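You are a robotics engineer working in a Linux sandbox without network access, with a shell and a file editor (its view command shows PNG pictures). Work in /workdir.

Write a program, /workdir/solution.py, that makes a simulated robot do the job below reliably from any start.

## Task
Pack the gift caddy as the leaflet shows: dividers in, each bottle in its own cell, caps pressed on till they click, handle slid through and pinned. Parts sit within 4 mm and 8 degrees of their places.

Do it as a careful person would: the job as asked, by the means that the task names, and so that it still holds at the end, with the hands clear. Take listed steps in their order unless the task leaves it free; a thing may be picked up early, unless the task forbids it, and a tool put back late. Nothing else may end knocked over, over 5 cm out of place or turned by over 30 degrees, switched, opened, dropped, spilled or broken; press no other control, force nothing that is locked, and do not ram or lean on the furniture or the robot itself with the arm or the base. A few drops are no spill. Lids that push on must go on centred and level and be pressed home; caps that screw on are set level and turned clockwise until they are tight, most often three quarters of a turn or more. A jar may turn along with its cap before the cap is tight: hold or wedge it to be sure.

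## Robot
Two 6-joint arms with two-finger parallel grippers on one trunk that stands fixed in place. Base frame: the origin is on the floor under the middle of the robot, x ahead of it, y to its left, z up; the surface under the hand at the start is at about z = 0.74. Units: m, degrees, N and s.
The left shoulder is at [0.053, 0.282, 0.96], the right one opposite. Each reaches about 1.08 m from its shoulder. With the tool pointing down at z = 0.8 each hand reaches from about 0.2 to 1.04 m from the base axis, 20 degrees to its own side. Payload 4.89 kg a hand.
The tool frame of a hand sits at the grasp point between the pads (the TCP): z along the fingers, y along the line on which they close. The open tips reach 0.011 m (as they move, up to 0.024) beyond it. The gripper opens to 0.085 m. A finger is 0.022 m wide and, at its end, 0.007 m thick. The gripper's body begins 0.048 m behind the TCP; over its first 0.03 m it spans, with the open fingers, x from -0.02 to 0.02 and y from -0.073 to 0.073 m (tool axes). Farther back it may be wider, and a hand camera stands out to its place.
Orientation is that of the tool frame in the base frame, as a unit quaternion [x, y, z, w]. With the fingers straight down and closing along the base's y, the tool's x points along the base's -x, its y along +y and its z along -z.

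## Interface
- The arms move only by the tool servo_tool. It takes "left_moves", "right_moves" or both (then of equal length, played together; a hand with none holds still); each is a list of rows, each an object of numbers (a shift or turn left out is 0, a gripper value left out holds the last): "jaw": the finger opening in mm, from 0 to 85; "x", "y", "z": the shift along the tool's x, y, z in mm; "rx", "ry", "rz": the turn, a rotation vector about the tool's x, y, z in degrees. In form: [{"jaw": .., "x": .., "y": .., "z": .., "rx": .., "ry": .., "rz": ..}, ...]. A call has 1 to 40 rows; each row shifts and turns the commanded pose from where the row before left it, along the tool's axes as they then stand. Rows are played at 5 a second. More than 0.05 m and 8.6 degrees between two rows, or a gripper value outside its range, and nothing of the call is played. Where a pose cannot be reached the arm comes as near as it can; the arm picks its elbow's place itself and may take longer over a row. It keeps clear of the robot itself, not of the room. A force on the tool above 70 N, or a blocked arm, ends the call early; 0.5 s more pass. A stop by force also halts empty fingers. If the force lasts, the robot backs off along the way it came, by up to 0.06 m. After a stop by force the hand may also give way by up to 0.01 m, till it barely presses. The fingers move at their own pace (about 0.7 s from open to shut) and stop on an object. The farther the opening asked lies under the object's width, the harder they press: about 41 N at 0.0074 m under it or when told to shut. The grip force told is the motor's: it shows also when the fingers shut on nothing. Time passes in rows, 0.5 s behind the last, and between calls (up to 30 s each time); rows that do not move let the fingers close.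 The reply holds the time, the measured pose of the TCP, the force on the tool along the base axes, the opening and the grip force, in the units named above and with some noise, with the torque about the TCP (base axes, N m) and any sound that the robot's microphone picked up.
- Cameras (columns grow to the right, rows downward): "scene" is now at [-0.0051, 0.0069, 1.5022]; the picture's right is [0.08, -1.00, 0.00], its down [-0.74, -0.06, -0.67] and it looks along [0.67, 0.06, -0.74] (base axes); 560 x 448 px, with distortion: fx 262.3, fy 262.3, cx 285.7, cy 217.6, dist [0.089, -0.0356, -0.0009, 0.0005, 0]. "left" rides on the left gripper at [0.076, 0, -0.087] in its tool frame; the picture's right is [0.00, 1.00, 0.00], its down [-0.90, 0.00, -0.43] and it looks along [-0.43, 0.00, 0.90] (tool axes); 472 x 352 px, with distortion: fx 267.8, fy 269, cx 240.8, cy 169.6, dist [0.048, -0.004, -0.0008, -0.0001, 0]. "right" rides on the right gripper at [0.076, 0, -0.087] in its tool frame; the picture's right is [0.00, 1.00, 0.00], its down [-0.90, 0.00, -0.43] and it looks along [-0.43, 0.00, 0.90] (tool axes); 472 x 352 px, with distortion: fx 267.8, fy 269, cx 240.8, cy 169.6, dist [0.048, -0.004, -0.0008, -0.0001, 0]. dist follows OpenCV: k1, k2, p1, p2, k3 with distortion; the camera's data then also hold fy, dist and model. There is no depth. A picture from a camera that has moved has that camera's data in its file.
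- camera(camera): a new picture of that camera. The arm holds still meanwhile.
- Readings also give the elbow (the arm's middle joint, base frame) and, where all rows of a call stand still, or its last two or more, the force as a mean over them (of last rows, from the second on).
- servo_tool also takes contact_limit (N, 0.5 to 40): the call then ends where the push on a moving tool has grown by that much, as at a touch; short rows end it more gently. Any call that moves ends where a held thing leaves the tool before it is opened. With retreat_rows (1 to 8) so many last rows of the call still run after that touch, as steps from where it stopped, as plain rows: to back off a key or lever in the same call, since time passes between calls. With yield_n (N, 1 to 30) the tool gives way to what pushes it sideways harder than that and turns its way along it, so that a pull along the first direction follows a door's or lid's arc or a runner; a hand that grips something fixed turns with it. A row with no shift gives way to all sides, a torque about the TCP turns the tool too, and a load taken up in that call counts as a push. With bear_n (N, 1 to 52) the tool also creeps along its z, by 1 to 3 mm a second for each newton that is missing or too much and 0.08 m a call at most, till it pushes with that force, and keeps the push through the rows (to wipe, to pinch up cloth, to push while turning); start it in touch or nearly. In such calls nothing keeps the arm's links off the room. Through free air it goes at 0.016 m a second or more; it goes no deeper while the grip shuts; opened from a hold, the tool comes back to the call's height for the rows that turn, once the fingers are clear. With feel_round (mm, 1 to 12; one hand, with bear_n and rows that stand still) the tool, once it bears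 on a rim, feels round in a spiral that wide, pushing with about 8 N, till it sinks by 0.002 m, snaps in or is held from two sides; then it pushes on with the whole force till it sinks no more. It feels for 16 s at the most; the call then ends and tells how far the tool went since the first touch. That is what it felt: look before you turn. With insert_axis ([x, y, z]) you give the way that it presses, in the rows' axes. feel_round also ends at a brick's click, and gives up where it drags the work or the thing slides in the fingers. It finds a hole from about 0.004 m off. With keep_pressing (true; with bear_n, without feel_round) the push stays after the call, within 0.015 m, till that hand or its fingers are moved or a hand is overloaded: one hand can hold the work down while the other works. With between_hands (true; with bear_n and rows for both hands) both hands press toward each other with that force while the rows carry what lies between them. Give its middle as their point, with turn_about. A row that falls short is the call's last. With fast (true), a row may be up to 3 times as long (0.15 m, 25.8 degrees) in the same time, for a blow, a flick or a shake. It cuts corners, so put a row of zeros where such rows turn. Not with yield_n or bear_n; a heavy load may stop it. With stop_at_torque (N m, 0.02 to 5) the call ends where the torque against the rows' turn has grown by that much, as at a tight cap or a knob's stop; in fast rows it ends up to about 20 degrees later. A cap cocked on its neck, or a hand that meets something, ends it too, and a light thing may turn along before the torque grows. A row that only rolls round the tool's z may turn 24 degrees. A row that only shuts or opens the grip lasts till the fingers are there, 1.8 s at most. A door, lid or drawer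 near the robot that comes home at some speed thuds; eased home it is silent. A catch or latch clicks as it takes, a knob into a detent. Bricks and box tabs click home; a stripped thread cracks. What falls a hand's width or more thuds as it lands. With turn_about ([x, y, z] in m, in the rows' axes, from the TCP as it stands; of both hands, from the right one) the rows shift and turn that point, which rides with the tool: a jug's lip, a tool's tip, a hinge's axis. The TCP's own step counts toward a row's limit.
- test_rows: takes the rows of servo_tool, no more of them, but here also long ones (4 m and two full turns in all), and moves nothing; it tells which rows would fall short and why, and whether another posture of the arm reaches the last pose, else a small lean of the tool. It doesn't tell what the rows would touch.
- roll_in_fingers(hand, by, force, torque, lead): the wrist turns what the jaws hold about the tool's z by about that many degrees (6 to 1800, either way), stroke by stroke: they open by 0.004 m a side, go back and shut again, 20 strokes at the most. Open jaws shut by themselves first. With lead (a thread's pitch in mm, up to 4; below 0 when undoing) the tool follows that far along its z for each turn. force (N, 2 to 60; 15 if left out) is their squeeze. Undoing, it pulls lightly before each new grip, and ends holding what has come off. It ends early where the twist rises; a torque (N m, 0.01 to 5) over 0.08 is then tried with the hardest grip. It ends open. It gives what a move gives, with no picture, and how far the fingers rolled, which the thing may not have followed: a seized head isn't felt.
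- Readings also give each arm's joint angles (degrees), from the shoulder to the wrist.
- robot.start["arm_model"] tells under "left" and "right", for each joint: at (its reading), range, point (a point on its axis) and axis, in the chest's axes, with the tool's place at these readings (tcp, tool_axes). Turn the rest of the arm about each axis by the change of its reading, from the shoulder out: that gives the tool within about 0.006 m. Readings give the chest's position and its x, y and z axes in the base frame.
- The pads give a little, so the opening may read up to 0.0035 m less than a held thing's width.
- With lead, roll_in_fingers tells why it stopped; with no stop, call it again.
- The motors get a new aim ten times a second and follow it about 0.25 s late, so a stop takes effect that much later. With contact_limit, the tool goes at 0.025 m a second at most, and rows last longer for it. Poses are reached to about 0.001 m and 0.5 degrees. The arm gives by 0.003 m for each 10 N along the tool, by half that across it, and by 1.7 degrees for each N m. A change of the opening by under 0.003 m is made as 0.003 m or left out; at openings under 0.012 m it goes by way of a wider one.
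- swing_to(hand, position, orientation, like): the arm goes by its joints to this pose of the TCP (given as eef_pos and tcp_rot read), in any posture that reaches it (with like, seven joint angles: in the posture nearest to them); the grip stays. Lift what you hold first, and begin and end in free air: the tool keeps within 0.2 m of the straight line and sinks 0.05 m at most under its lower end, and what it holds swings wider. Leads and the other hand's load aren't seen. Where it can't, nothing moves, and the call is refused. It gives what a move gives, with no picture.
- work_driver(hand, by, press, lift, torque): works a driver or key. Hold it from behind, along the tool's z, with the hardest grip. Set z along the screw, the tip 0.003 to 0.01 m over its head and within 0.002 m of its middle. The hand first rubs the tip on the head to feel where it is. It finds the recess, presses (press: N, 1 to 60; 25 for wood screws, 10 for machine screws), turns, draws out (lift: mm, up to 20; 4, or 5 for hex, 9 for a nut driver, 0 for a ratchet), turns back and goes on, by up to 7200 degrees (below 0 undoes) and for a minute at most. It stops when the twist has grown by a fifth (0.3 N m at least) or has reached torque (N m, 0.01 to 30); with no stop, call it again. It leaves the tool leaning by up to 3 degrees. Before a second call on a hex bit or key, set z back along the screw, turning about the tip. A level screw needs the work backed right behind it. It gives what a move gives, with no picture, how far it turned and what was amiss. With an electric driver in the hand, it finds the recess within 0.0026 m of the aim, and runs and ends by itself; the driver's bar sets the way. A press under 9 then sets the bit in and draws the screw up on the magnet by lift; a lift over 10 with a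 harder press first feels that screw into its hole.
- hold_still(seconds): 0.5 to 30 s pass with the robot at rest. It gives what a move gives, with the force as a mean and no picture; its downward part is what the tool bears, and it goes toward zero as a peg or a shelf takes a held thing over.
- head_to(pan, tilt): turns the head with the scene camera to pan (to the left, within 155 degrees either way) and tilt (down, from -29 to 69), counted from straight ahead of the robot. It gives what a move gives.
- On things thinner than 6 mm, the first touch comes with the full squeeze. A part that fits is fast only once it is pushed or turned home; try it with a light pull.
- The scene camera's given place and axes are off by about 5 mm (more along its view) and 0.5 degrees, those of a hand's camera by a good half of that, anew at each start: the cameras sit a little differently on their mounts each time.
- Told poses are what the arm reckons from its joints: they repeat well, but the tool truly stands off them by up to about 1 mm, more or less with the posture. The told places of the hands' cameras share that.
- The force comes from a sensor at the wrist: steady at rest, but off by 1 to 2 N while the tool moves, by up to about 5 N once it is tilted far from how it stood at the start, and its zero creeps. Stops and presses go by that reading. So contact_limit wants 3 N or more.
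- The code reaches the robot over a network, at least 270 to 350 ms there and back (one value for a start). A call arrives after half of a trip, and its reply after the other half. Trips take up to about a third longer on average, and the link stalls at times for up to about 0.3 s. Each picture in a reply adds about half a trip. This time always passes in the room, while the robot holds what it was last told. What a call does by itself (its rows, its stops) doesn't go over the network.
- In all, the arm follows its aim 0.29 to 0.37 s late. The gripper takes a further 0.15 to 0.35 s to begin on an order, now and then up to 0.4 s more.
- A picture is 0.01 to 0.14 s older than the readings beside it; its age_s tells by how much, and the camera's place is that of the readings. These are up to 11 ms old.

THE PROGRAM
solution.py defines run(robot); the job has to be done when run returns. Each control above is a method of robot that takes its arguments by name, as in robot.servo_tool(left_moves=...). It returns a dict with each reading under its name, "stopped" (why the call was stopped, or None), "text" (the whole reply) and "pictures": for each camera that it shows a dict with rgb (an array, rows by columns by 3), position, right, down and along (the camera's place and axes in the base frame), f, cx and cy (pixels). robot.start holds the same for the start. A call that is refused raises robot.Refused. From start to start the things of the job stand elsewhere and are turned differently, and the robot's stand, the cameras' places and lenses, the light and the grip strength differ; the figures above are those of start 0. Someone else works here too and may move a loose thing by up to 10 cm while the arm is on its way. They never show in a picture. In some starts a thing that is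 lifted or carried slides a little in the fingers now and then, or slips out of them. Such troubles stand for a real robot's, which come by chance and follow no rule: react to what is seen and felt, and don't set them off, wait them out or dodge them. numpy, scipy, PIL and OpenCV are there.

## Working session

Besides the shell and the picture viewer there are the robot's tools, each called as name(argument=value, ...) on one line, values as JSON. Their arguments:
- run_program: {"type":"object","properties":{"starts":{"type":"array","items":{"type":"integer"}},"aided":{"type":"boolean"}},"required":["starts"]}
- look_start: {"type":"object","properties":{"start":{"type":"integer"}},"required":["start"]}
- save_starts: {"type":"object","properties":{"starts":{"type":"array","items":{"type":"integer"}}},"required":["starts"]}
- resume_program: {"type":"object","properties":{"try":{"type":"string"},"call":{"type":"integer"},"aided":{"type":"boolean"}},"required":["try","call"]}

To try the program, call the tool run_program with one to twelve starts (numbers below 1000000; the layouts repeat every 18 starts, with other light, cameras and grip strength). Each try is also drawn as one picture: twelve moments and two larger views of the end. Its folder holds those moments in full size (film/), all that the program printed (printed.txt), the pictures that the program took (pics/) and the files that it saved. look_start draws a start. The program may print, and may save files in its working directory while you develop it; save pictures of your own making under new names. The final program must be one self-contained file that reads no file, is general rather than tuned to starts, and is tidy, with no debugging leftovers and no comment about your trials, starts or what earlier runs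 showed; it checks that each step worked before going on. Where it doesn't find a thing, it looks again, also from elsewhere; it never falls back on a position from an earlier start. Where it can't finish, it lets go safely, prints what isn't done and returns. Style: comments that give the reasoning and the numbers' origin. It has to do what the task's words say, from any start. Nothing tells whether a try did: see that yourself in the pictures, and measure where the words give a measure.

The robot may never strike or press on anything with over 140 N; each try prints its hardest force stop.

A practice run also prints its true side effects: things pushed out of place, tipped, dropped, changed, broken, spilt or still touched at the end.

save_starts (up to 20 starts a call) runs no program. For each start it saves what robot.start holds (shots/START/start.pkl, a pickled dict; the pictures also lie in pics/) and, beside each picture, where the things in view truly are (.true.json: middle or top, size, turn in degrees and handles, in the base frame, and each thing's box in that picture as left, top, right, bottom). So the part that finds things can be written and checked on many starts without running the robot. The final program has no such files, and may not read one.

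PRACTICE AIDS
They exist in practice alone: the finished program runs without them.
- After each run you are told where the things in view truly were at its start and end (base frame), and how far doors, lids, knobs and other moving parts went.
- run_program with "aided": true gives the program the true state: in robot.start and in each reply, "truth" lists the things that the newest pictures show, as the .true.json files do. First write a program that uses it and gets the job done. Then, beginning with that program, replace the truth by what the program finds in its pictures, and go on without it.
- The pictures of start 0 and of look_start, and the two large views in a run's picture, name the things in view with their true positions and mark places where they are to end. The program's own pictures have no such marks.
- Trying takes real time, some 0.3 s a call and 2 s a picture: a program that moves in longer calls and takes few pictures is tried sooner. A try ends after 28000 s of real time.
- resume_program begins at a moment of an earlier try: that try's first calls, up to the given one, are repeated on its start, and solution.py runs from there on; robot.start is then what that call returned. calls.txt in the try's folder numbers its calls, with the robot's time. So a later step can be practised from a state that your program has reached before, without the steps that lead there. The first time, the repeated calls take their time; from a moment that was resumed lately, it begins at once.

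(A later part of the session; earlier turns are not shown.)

View /workdir/pics/m1.png

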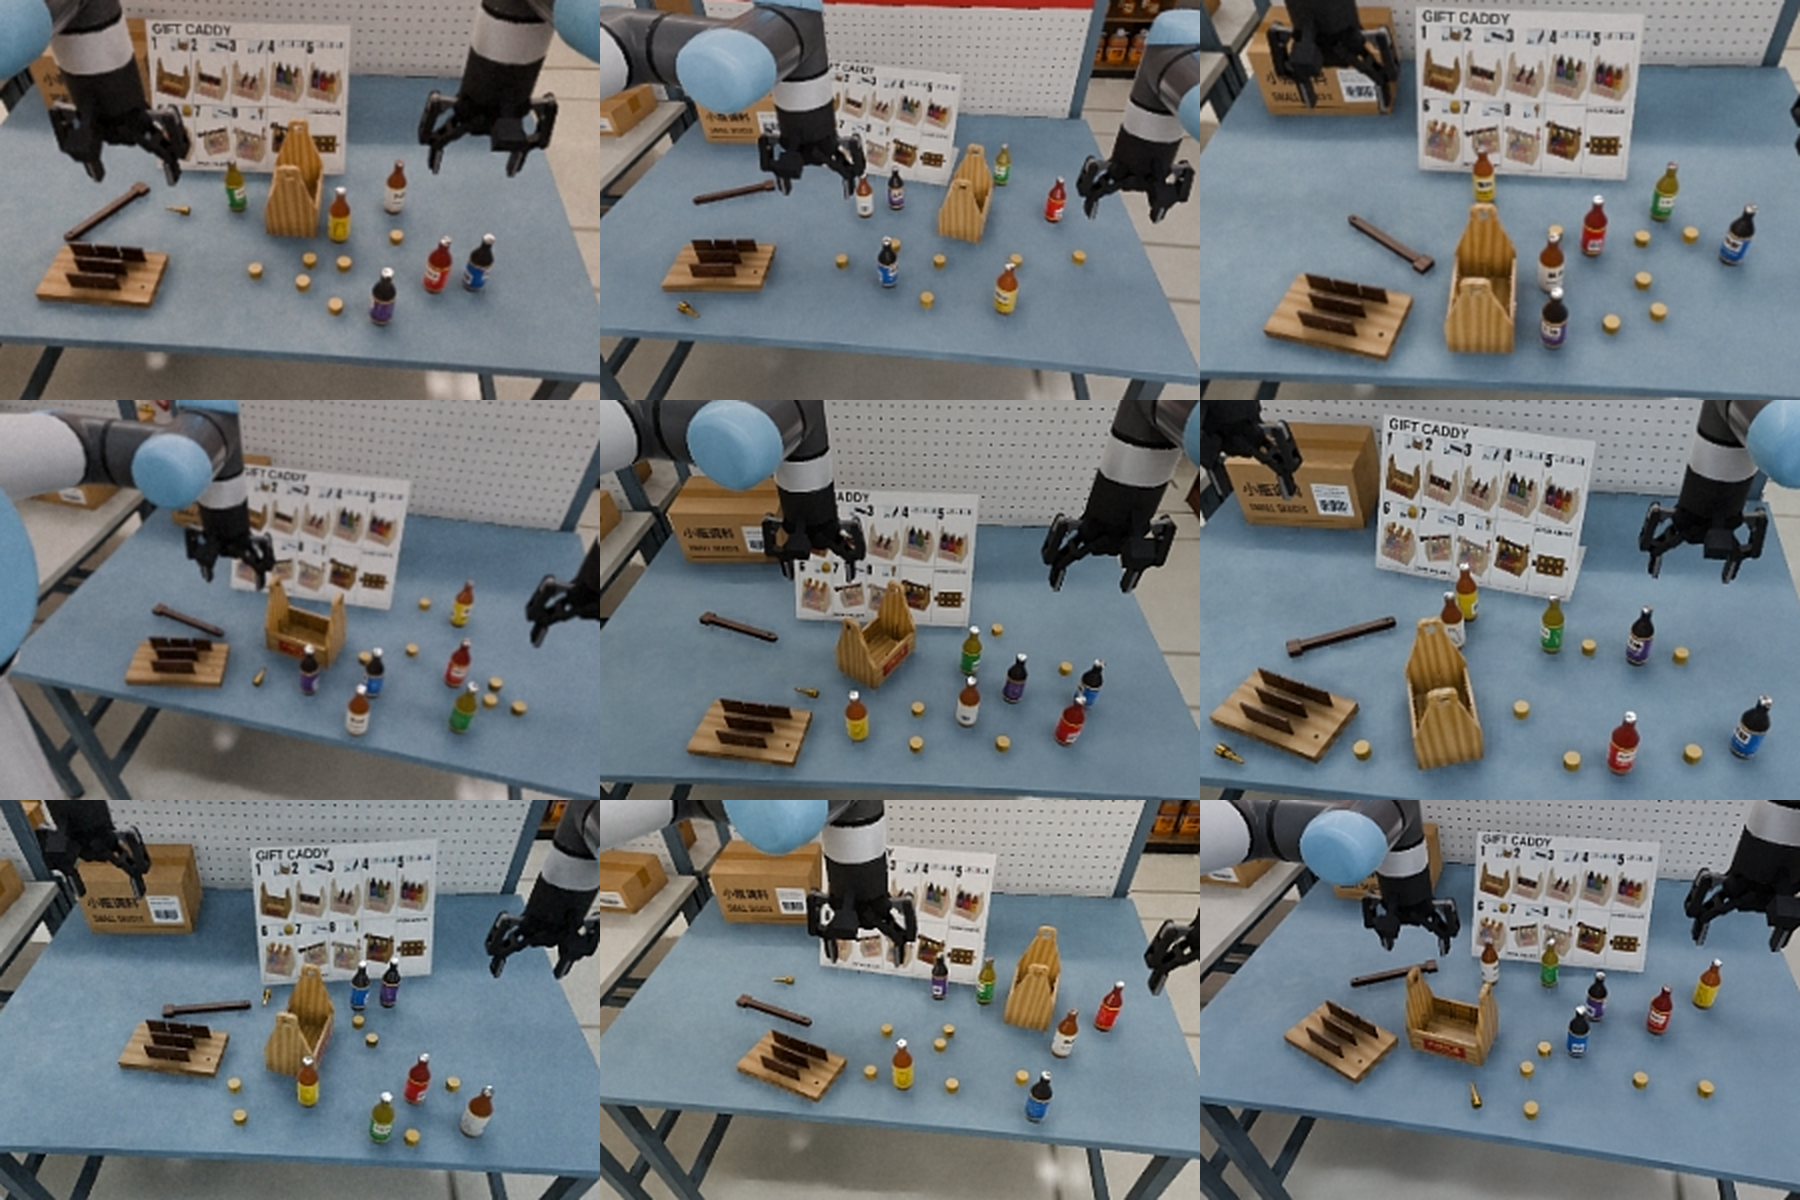

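```bash
mkdir -p /workdir/dev && cd /workdir && cat > dev/base.py <<'E'
import numpy as np, cv2, math
from scipy.spatial.transform import Rotation as Rot

def V(*a): return np.array(a, float)
def unit(v):
    v=np.asarray(v,float); return v/np.linalg.norm(v)
def rz(d): return Rot.from_euler('z',d,degrees=True).as_matrix()
def ry(d): return Rot.from_euler('y',d,degrees=True).as_matrix()
def rx(d): return Rot.from_euler('x',d,degrees=True).as_matrix()
DOWN=np.diag([-1.,1.,-1.])
CAM_P=V(0.076,0,-0.087)
CAM_R=np.array([[0,1,0],[-0.9027,0,-0.4303],[-0.4303,0,0.9027]]).T  # columns right, down, along in tool

class Cam:
    def __init__(s,p):
        s.rgb=p.get('rgb'); s.p=np.array(p['position'],float)
        M=np.array([p['right'],p['down'],p['along']],float)
        u,_,vt=np.linalg.svd(M); s.R=u@vt
        s.K=np.array([[p['f'],0,p['cx']],[0,p.get('fy',p['f']),p['cy']],[0,0,1.]])
        s.d=np.array(p.get('dist',np.zeros(5)),float)
    def proj(s,P):
        P=np.asarray(P,float); Q=(P-s.p)@s.R.T
        x=Q[...,0]/Q[...,2]; y=Q[...,1]/Q[...,2]
        k1,k2,p1,p2,k3=s.d; r2=x*x+y*y; g=1+k1*r2+k2*r2*r2+k3*r2**3
        xd=x*g+2*p1*x*y+p2*(r2+2*x*x); yd=y*g+p1*(r2+2*y*y)+2*p2*x*y
        return np.stack([s.K[0,0]*xd+s.K[0,2],s.K[1,1]*yd+s.K[1,2]],-1)
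    def ray(s,uv):
        uv=np.asarray(uv,float); n=cv2.undistortPoints(uv.reshape(-1,1,2),s.K,s.d).reshape(-1,2)
        r=np.c_[n,np.ones(len(n))]@s.R
        return r.reshape(uv.shape[:-1]+(3,))
    def at_z(s,uv,z):
        r=s.ray(uv); return s.p+r*((z-s.p[2])/r[...,2:3])

def rows_between(p0,R0,p1,R1,step=0.045,turn=8.0):
    rv=Rot.from_matrix(R0.T@R1).as_rotvec()
    n=max(1,int(math.ceil(max(np.linalg.norm(p1-p0)/step,np.degrees(np.linalg.norm(rv))/turn))))
    rows=[];R=R0
    dR=Rot.from_rotvec(rv/n).as_matrix()
    for i in range(n):
        d=R.T@((p1-p0)/n)*1000; r=np.degrees(rv/n)
        rows.append(dict(x=float(d[0]),y=float(d[1]),z=float(d[2]),rx=float(r[0]),ry=float(r[1]),rz=float(r[2])))
        R=R@dR
    return rows

class Bot:
    def __init__(s,robot):
        s.r=robot; s.last=robot.start
    def pose(s,h):
        return V(*s.last[h+'_eef_pos']),Rot.from_quat(s.last[h+'_tcp_rot']).as_matrix()
    def servo(s,h,rows,**k):
        s.last=s.r.servo_tool(**{h+'_moves':rows},**k); return s.last
    def go(s,h,p,R,jaw=None,step=0.045,**k):
        p0,R0=s.pose(h); rows=rows_between(p0,R0,np.array(p,float),R,step)
        if jaw is not None: rows[0]['jaw']=jaw
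        for i in range(0,len(rows),40):
            s.servo(h,rows[i:i+40],**k)
            if s.last['stopped']: print('STOP',s.last['stopped']); break
        p1,R1=s.pose(h)
        e=np.linalg.norm(p1-p); a=np.degrees(Rot.from_matrix(R1.T@R).magnitude())
        if e>0.002 or a>1: print('short',h,np.round(p1-p,4),round(a,1))
        return s.last
    def look_pose(s,eye,target,up):
        a=unit(np.array(target)-np.array(eye)); d=-(np.array(up,float)); d=unit(d-a*(d@a)); r=np.cross(d,a)
        Rc=np.array([r,d,a]).T; R=Rc@CAM_R.T
        u,_,vt=np.linalg.svd(R); R=u@vt
        return np.array(eye)-R@CAM_P,R
    def pic(s,c):
        r=s.r.camera(camera=c); return Cam(r['pictures'][c])
E
python3 - <<'E'
import sys; sys.path.insert(0,'/workdir/dev')
from base import *
import pickle
from PIL import Image
d=pickle.load(open('/workdir/shots/0/start.pkl','rb'))
c=Cam(d['pictures']['scene'])
print(c.at_z([[206,174],[302,176]],0.74))
for x in (0.95,1.0,1.05):
    r=c.ray([[204,100],[305,102]]); print(c.p+r*((x-c.p[0])/r[:,0:1]))
E
```

```text
[[0.91408309 0.44888237 0.74      ]
 [0.93911497 0.01290256 0.74      ]]
[[0.95       0.39068386 1.05725694]
 [0.95       0.01849441 1.06694923]]
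[[1.         0.41077515 1.03396393]
 [1.         0.01910138 1.04416362]]
[[1.05       0.43086645 1.01067092]
 [1.05       0.01970835 1.02137801]]
```

```bash
cd /workdir; python3 - <<'E'
import sys; sys.path.insert(0,'/workdir/dev')
from base import *
import pickle
from PIL import Image
d=pickle.load(open('/workdir/shots/2/start.pkl','rb'))
c=Cam(d['pictures']['scene'])
f=lambda u,v:[130+(u-1200)/2,90+v/2]
print(c.at_z([f(1421,170),f(1627,180)],0.74))
for x in (0.9,0.95,1.0,1.05):
    r=c.ray([f(1416,7),f(1643,15)]); print(c.p+r*((x-c.p[0])/r[:,0:1]))
E
cat > dev/ex1.py <<'E'
def run(robot):
    b=Bot(robot)
    n=0
    def shot(h,eye,target,up):
        p,R=b.look_pose(eye,target,up)
        b.go(h,p,R); c=b.pic(h); print(np.round(p,3))
    shot('left',(0.62,0.06,1.02),(0.93,0.06,0.89),(0,0,-1))
    for y in (0.2,0.07,-0.06):
        shot('left',(0.77,y,1.0),(0.94,y,0.95),(0,0,-1))
    for y in (-0.06,0.07,0.2):
        shot('left',(0.75,y,0.93),(0.92,y,0.82),(0,0,-1))
    b.go('left',V(0.7,0.2,1.05),DOWN)
    # caddy
    shot('left',(0.54,0.08,1.08),(0.54,0.08,0.74),(-1,0,0))
    shot('left',(0.54,0.2,1.04),(0.54,0.08,0.8),(-1,0,0))
    shot('left',(0.40,0.08,1.04),(0.54,0.08,0.85),(-1,0,0))
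    shot('left',(0.40,0.31,0.95),(0.52,0.31,0.76),(-1,0,0))
    shot('left',(0.38,0.31,0.85),(0.52,0.31,0.77),(-1,0,0))
    b.go('left',V(0.5,0.3,1.0),DOWN)
    shot('left',(0.66,0.26,0.93),(0.70,0.26,0.74),(-1,0,0))
    b.go('left',V(0.7,0.2,1.0),DOWN)
    shot('left',(0.68,0.08,1.0),(0.70,0.08,0.74),(-1,0,0))
    shot('right',(0.48,-0.2,0.9),(0.6,-0.18,0.75),(-1,0,0))
    b.go('right',V(0.55,-0.3,1.0),DOWN)
    shot('right',(0.5,-0.34,0.88),(0.67,-0.34,0.82),(-1,0,0))
E
cat dev/base.py dev/ex1.py > solution.py
```

```text
[[ 0.90521423  0.23297932  0.74      ]
 [ 0.89248134 -0.19133857  0.74      ]]
[[ 0.9         0.19798658  1.07870288]
 [ 0.9        -0.16467592  1.07292615]]
[[ 0.95        0.20871946  1.05531888]
 [ 0.95       -0.17397742  1.04922303]]
[[ 1.          0.21945233  1.03193488]
 [ 1.         -0.18327893  1.02551992]]
[[ 1.05        0.23018521  1.00855089]
 [ 1.05       -0.19258044  1.0018168 ]]
```

run_program(starts=[2])

```text
start 2: the program ran to its end; ended at 48 s after 36 calls; force stops 0; side effects: none; picture: runs/003_start2/film.png
truly, at the start (base frame, m): gift caddy middle [0.536, 0.078, 0.825], turned 1.0 degrees; long divider middle [0.545, 0.299, 0.771], turned -101.0 degrees; short divider middle [0.51, 0.306, 0.771], turned -101.0 degrees; short divider middle [0.476, 0.312, 0.771], turned -101.0 degrees; purple soy miniature middle [0.485, -0.034, 0.802], turned -113.0 degrees; red chilli oil miniature middle [0.681, -0.103, 0.802], turned 46.0 degrees; yellow sesame oil miniature middle [0.806, 0.1, 0.802], turned -80.0 degrees; blue vinegar miniature middle [0.672, -0.343, 0.802], turned -136.0 degrees; green pepper oil miniature middle [0.775, -0.235, 0.802], turned -79.0 degrees; white rice wine miniature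 middle [0.594, -0.029, 0.802], turned -63.0 degrees; caddy handle middle [0.676, 0.264, 0.748], turned 55.0 degrees; handle pin middle [0.67, 0.074, 0.749], turned 50.0 degrees; gift cap middle [0.71, -0.038, 0.75], turned -117.0 degrees; gift cap middle [0.513, -0.126, 0.75], turned 13.0 degrees; gift cap middle [0.605, -0.185, 0.75], turned -85.0 degrees; gift cap middle [0.715, -0.28, 0.75], turned -167.0 degrees
truly, at the end (base frame, m): gift caddy middle [0.536, 0.078, 0.825], turned 1.0 degrees; long divider middle [0.545, 0.299, 0.771], turned -101.0 degrees; short divider middle [0.51, 0.306, 0.771], turned -101.0 degrees; short divider middle [0.476, 0.312, 0.771], turned -101.0 degrees; purple soy miniature middle [0.485, -0.034, 0.802], turned -113.0 degrees; red chilli oil miniature middle [0.681, -0.103, 0.802], turned 46.0 degrees; yellow sesame oil miniature middle [0.806, 0.1, 0.802], turned -80.0 degrees; blue vinegar miniature middle [0.672, -0.343, 0.802], turned -136.0 degrees; green pepper oil miniature middle [0.775, -0.235, 0.802], turned -79.0 degrees; white rice wine miniature middle [0.594, -0.029, 0.802], turned -63.0 degrees; caddy handle middle [0.676, 0.264, 0.748], turned 55.0 degrees; handle pin middle [0.67, 0.074, 0.749], turned 50.0 degrees; gift cap middle [0.71, -0.038, 0.75], turned -117.0 degrees; gift cap middle [0.513, -0.126, 0.75], turned 13.0 degrees; gift cap middle [0.605, -0.185, 0.75], turned -85.0 degrees; gift cap middle [0.715, -0.28, 0.75], turned -167.0 degrees
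[0.735 0.06  1.006]
[0.886 0.2   0.999]
[0.886 0.07  0.999]
[ 0.886 -0.06   0.999]
[ 0.86  -0.06   0.896]
[0.86  0.07  0.896]
[0.86  0.2   0.896]
[0.571 0.08  0.969]
[0.571 0.15  0.941]
[0.491 0.08  0.969]
[0.486 0.31  0.873]
[0.492 0.31  0.822]
short left [-0.0005 -0.0006 -0.0022] 0.2
[0.713 0.26  0.828]
[0.72  0.08  0.891]
[ 0.574 -0.191  0.833]
[ 0.615 -0.34   0.872]
```

```bash
cd /workdir; ls runs/003_start2 runs/003_start2/pics | head -70; cat runs/003_start2/calls.txt | head -8; cat > dev/mont.py <<'E'
import sys,glob
from PIL import Image, ImageDraw
def mont(files,out,cols=2,scale=2,rot=False,crop=None):
    ims=[Image.open(f).convert('RGB') for f in files]
    if crop: ims=[i.crop(crop) for i in ims]
    if rot: ims=[i.rotate(180) for i in ims]
    ims=[i.resize((int(i.width*scale),int(i.height*scale)),Image.LANCZOS) for i in ims]
    w=max(i.width for i in ims);h=max(i.height for i in ims)
    W=Image.new('RGB',(w*cols,h*((len(ims)+cols-1)//cols)))
    for k,i in enumerate(ims):
        ImageDraw.Draw(i).text((3,3),files[k].split('/')[-1],fill=(255,0,0))
        W.paste(i,((k%cols)*w,(k//cols)*h))
    W.save(out)
if __name__=='__main__':
    a=sys.argv; mont(a[5:],a[1],int(a[2]),float(a[3]),a[4]=='1')
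E
F=($(ls runs/003_start2/pics/*.png)); echo ${#F[@]}
```

```text
runs/003_start2:
calls.txt
film
film.png
pics
printed.txt
solution.py

runs/003_start2/pics:
000_left.json
000_left.png
000_right.json
000_right.png
000_scene.json
000_scene.png
002_left.json
002_left.png
004_left.json
004_left.png
007_left.json
007_left.png
009_left.json
009_left.png
012_left.json
012_left.png
014_left.json
014_left.png
016_left.json
016_left.png
020_left.json
020_left.png
023_left.json
023_left.png
025_left.json
025_left.png
028_left.json
028_left.png
030_left.json
030_left.png
034_left.json
034_left.png
037_left.json
037_left.png
040_right.json
040_right.png
043_right.json
043_right.png
1 2.1 s servo_tool
2 2.4 s camera
3 4.6 s servo_tool
4 4.9 s camera
5 6.7 s servo_tool
6 7.0 s camera
7 9.7 s servo_tool
8 10.0 s camera
19
```

```bash
cd /workdir; P=runs/003_start2/pics; python3 dev/mont.py pics/a.png 1 3 1 $P/002_left.png;  python3 dev/mont.py pics/b.png 2 2 1 $P/004_left.png $P/016_left.png $P/007_left.png $P/014_left.png $P/009_left.png $P/012_left.png
```

```text
(no output)
```

View /workdir/pics/a.png

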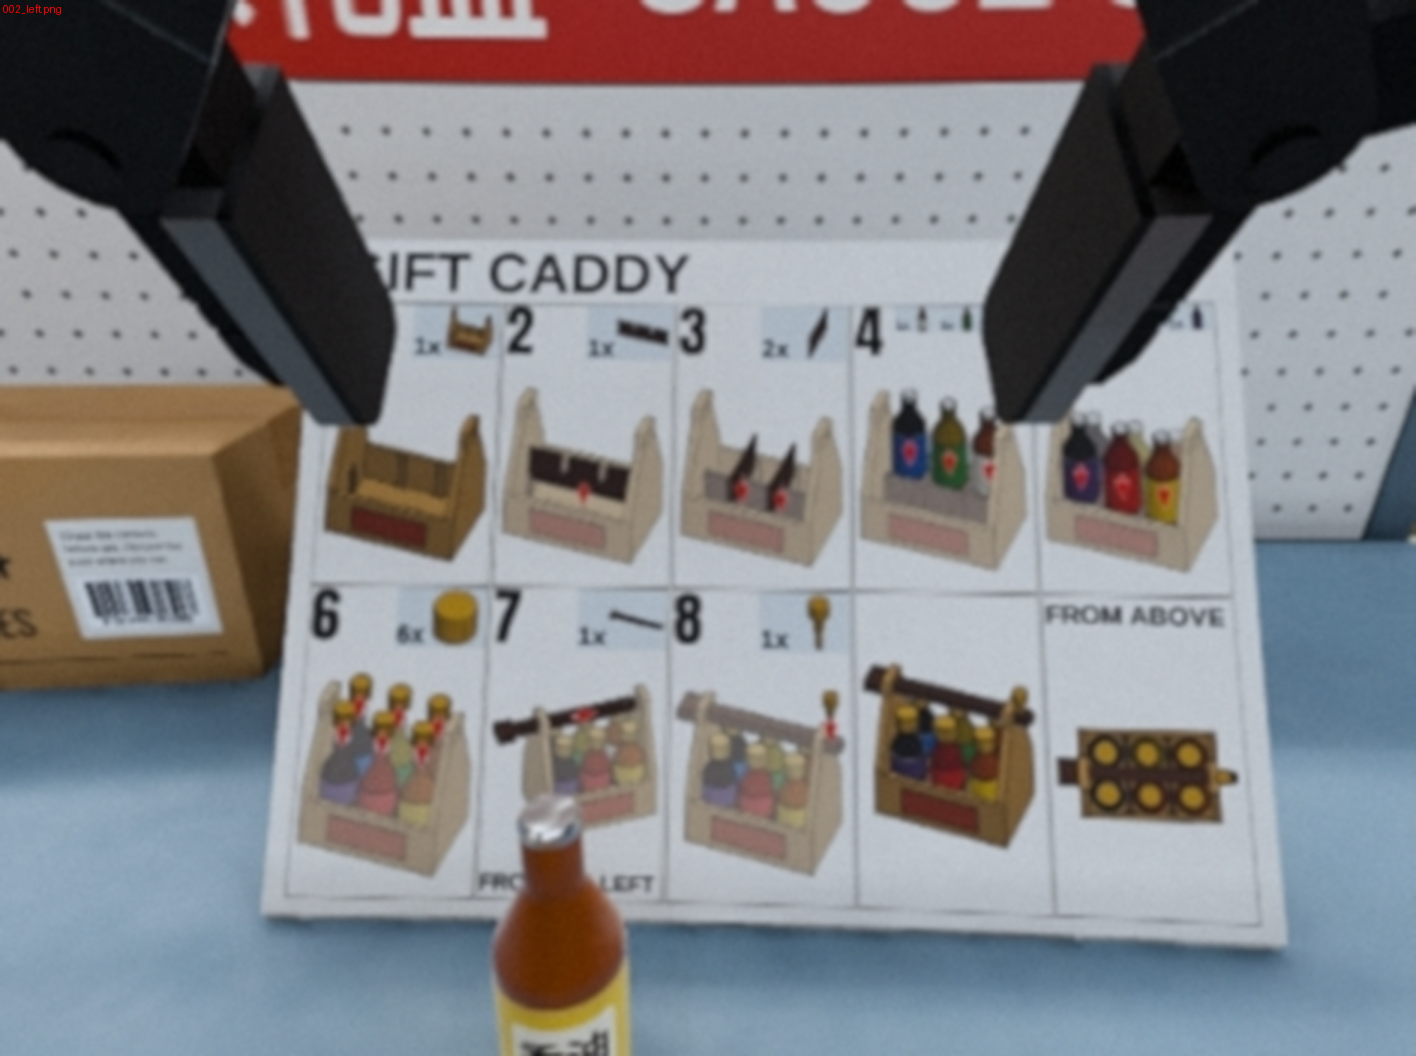

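View /workdir/pics/b.png

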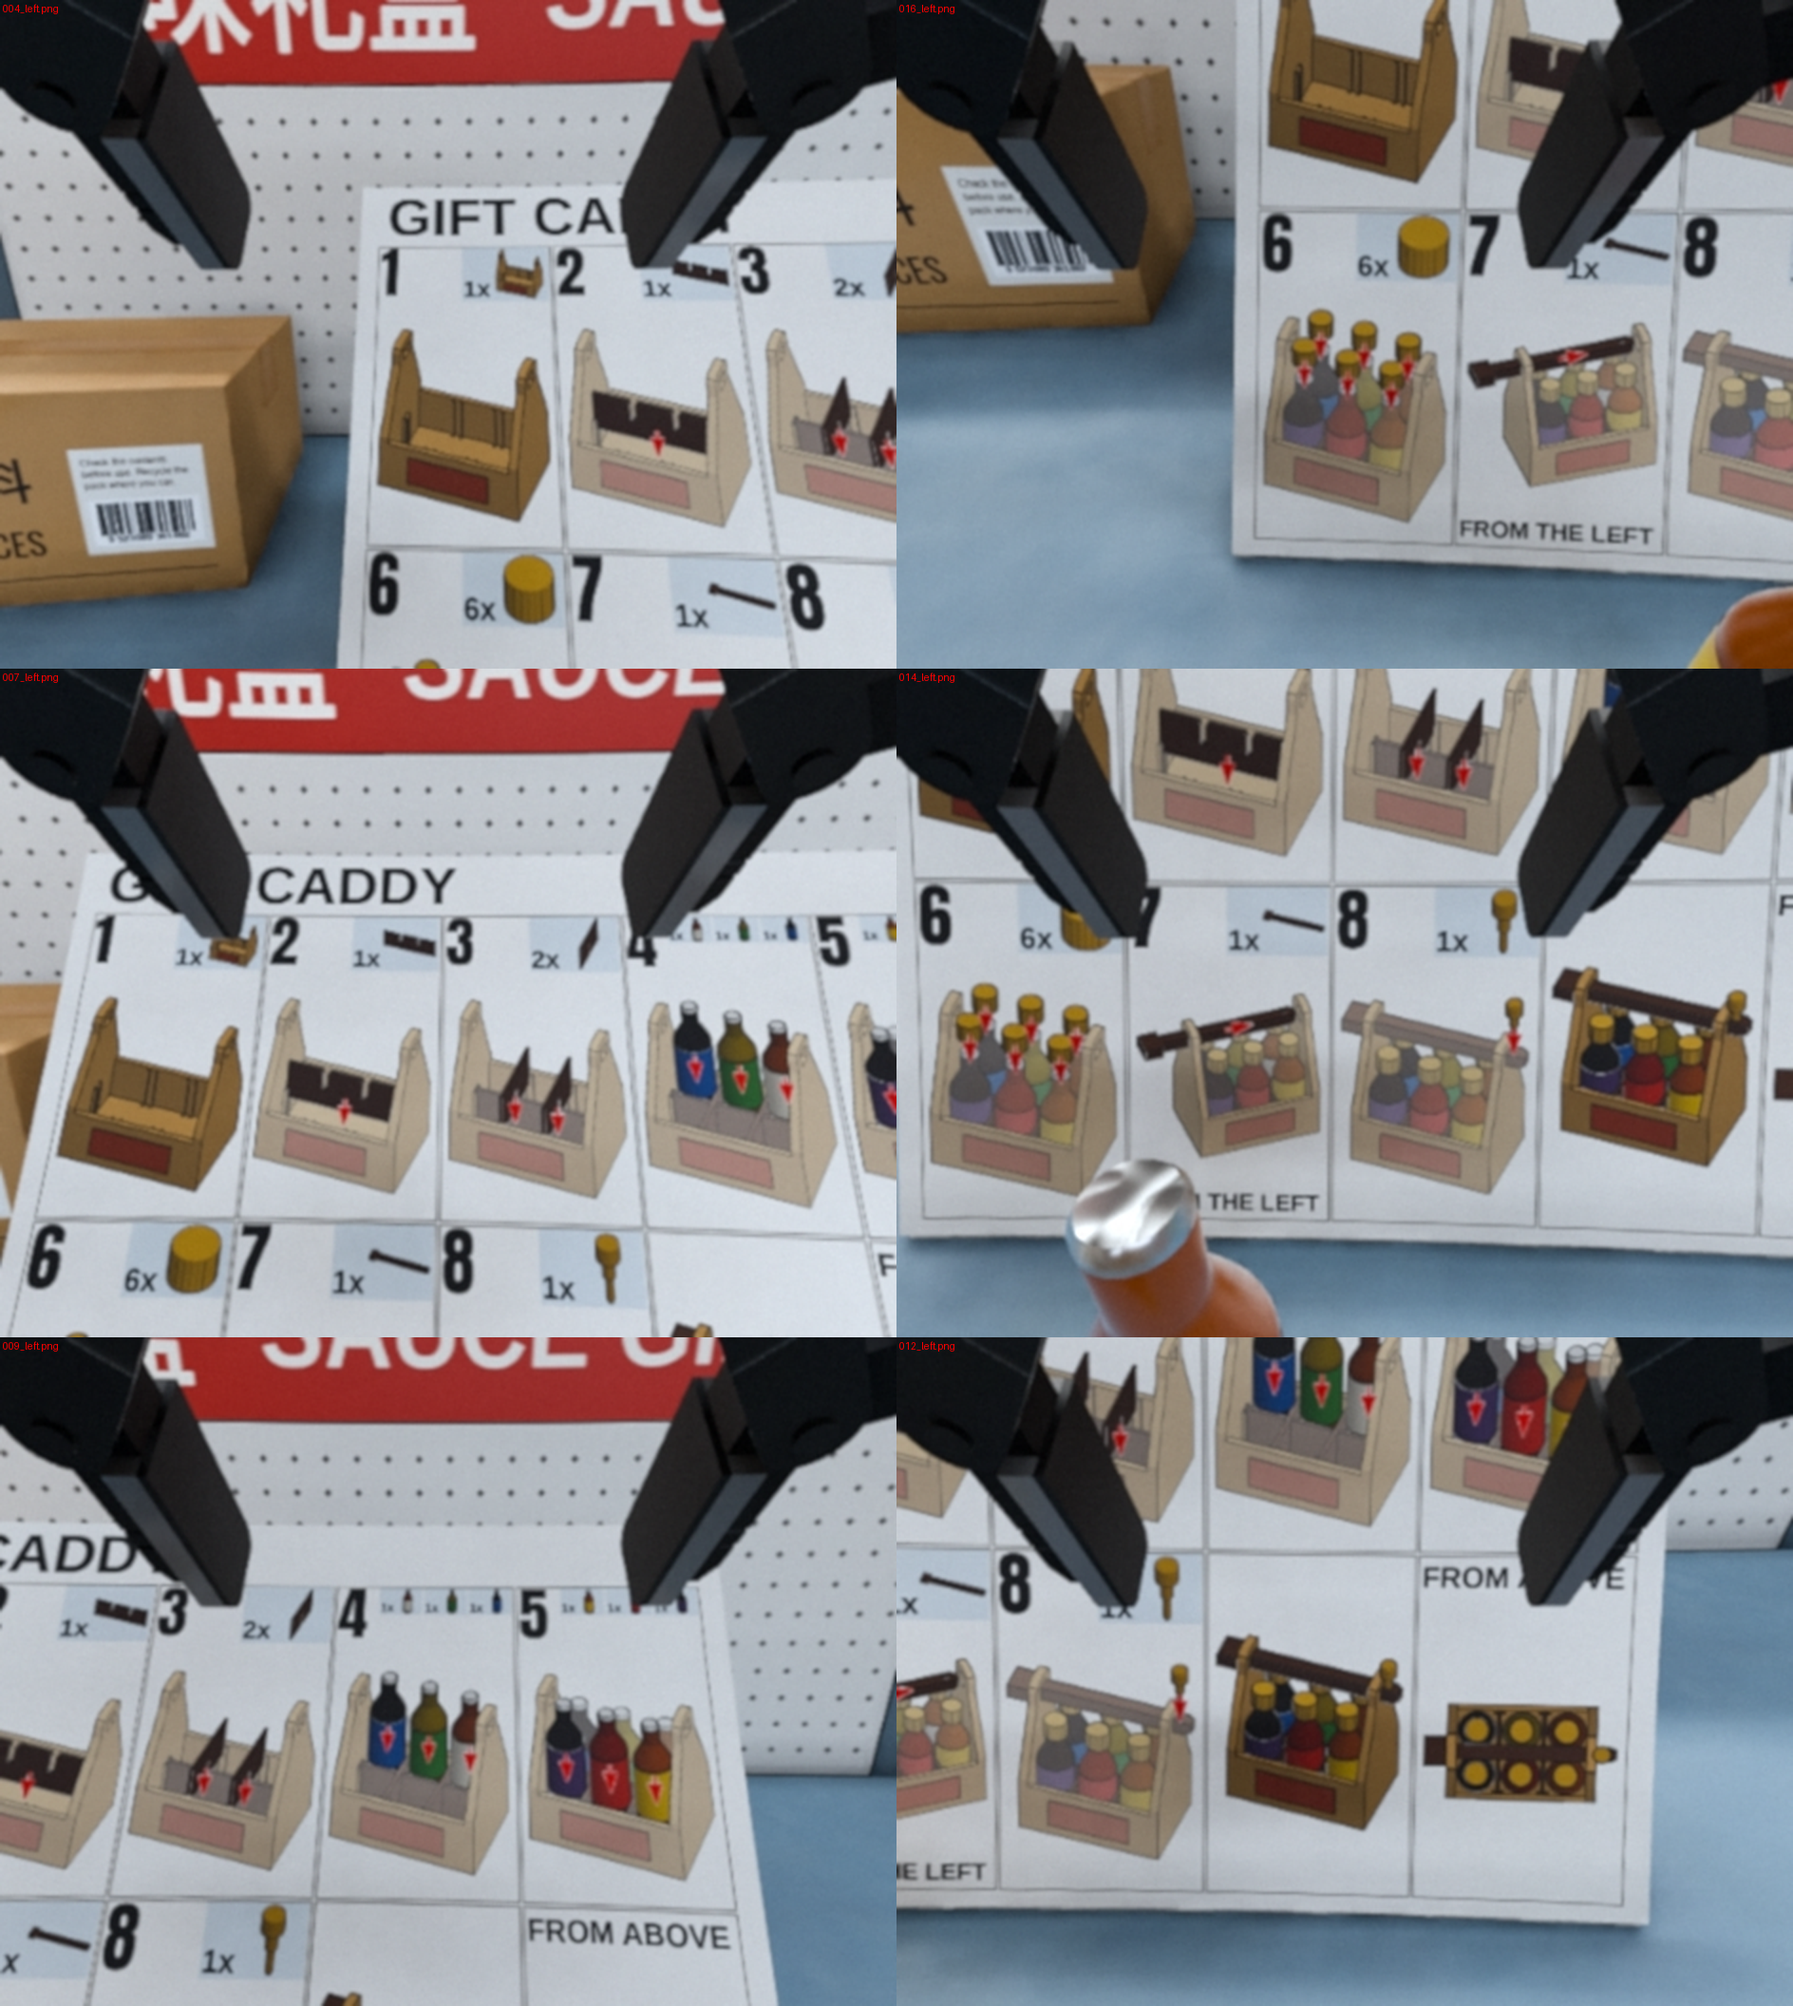

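```bash
cd /workdir; P=runs/003_start2/pics; python3 dev/mont.py pics/a.png 2 1.9 1 $P/020_left.png $P/023_left.png $P/025_left.png $P/028_left.png;  python3 dev/mont.py pics/b.png 2 1.9 1 $P/030_left.png $P/034_left.png $P/037_left.png $P/040_right.png $P/043_right.png
python3 - <<'E'
import pickle,cv2,numpy as np
from PIL import Image
ref=pickle.load(open('shots/2/start.pkl','rb'))['pictures']['scene']['rgb'][95:150,262:355]
W=Image.new('RGB',(6*300,3*200))
for i in range(18):
    im=pickle.load(open(f'shots/{i}/start.pkl','rb'))['pictures']['scene']['rgb']
    best=None
    for s in np.linspace(0.65,1.1,10):
        t=cv2.resize(ref,None,fx=s,fy=s); r=cv2.matchTemplate(im,t,cv2.TM_CCOEFF_NORMED); _,m,_,l=cv2.minMaxLoc(r)
        if best is None or m>best[0]: best=(m,l,s)
    m,l,s=best
    W.paste(Image.fromarray(im).crop((l[0]+int(33*s),l[1]+int(3*s),l[0]+int(96*s),l[1]+int(45*s))).resize((300,200),Image.LANCZOS),((i%6)*300,(i//6)*200))
W.save('pics/m1.png')
E
```

```text
(no output)
```

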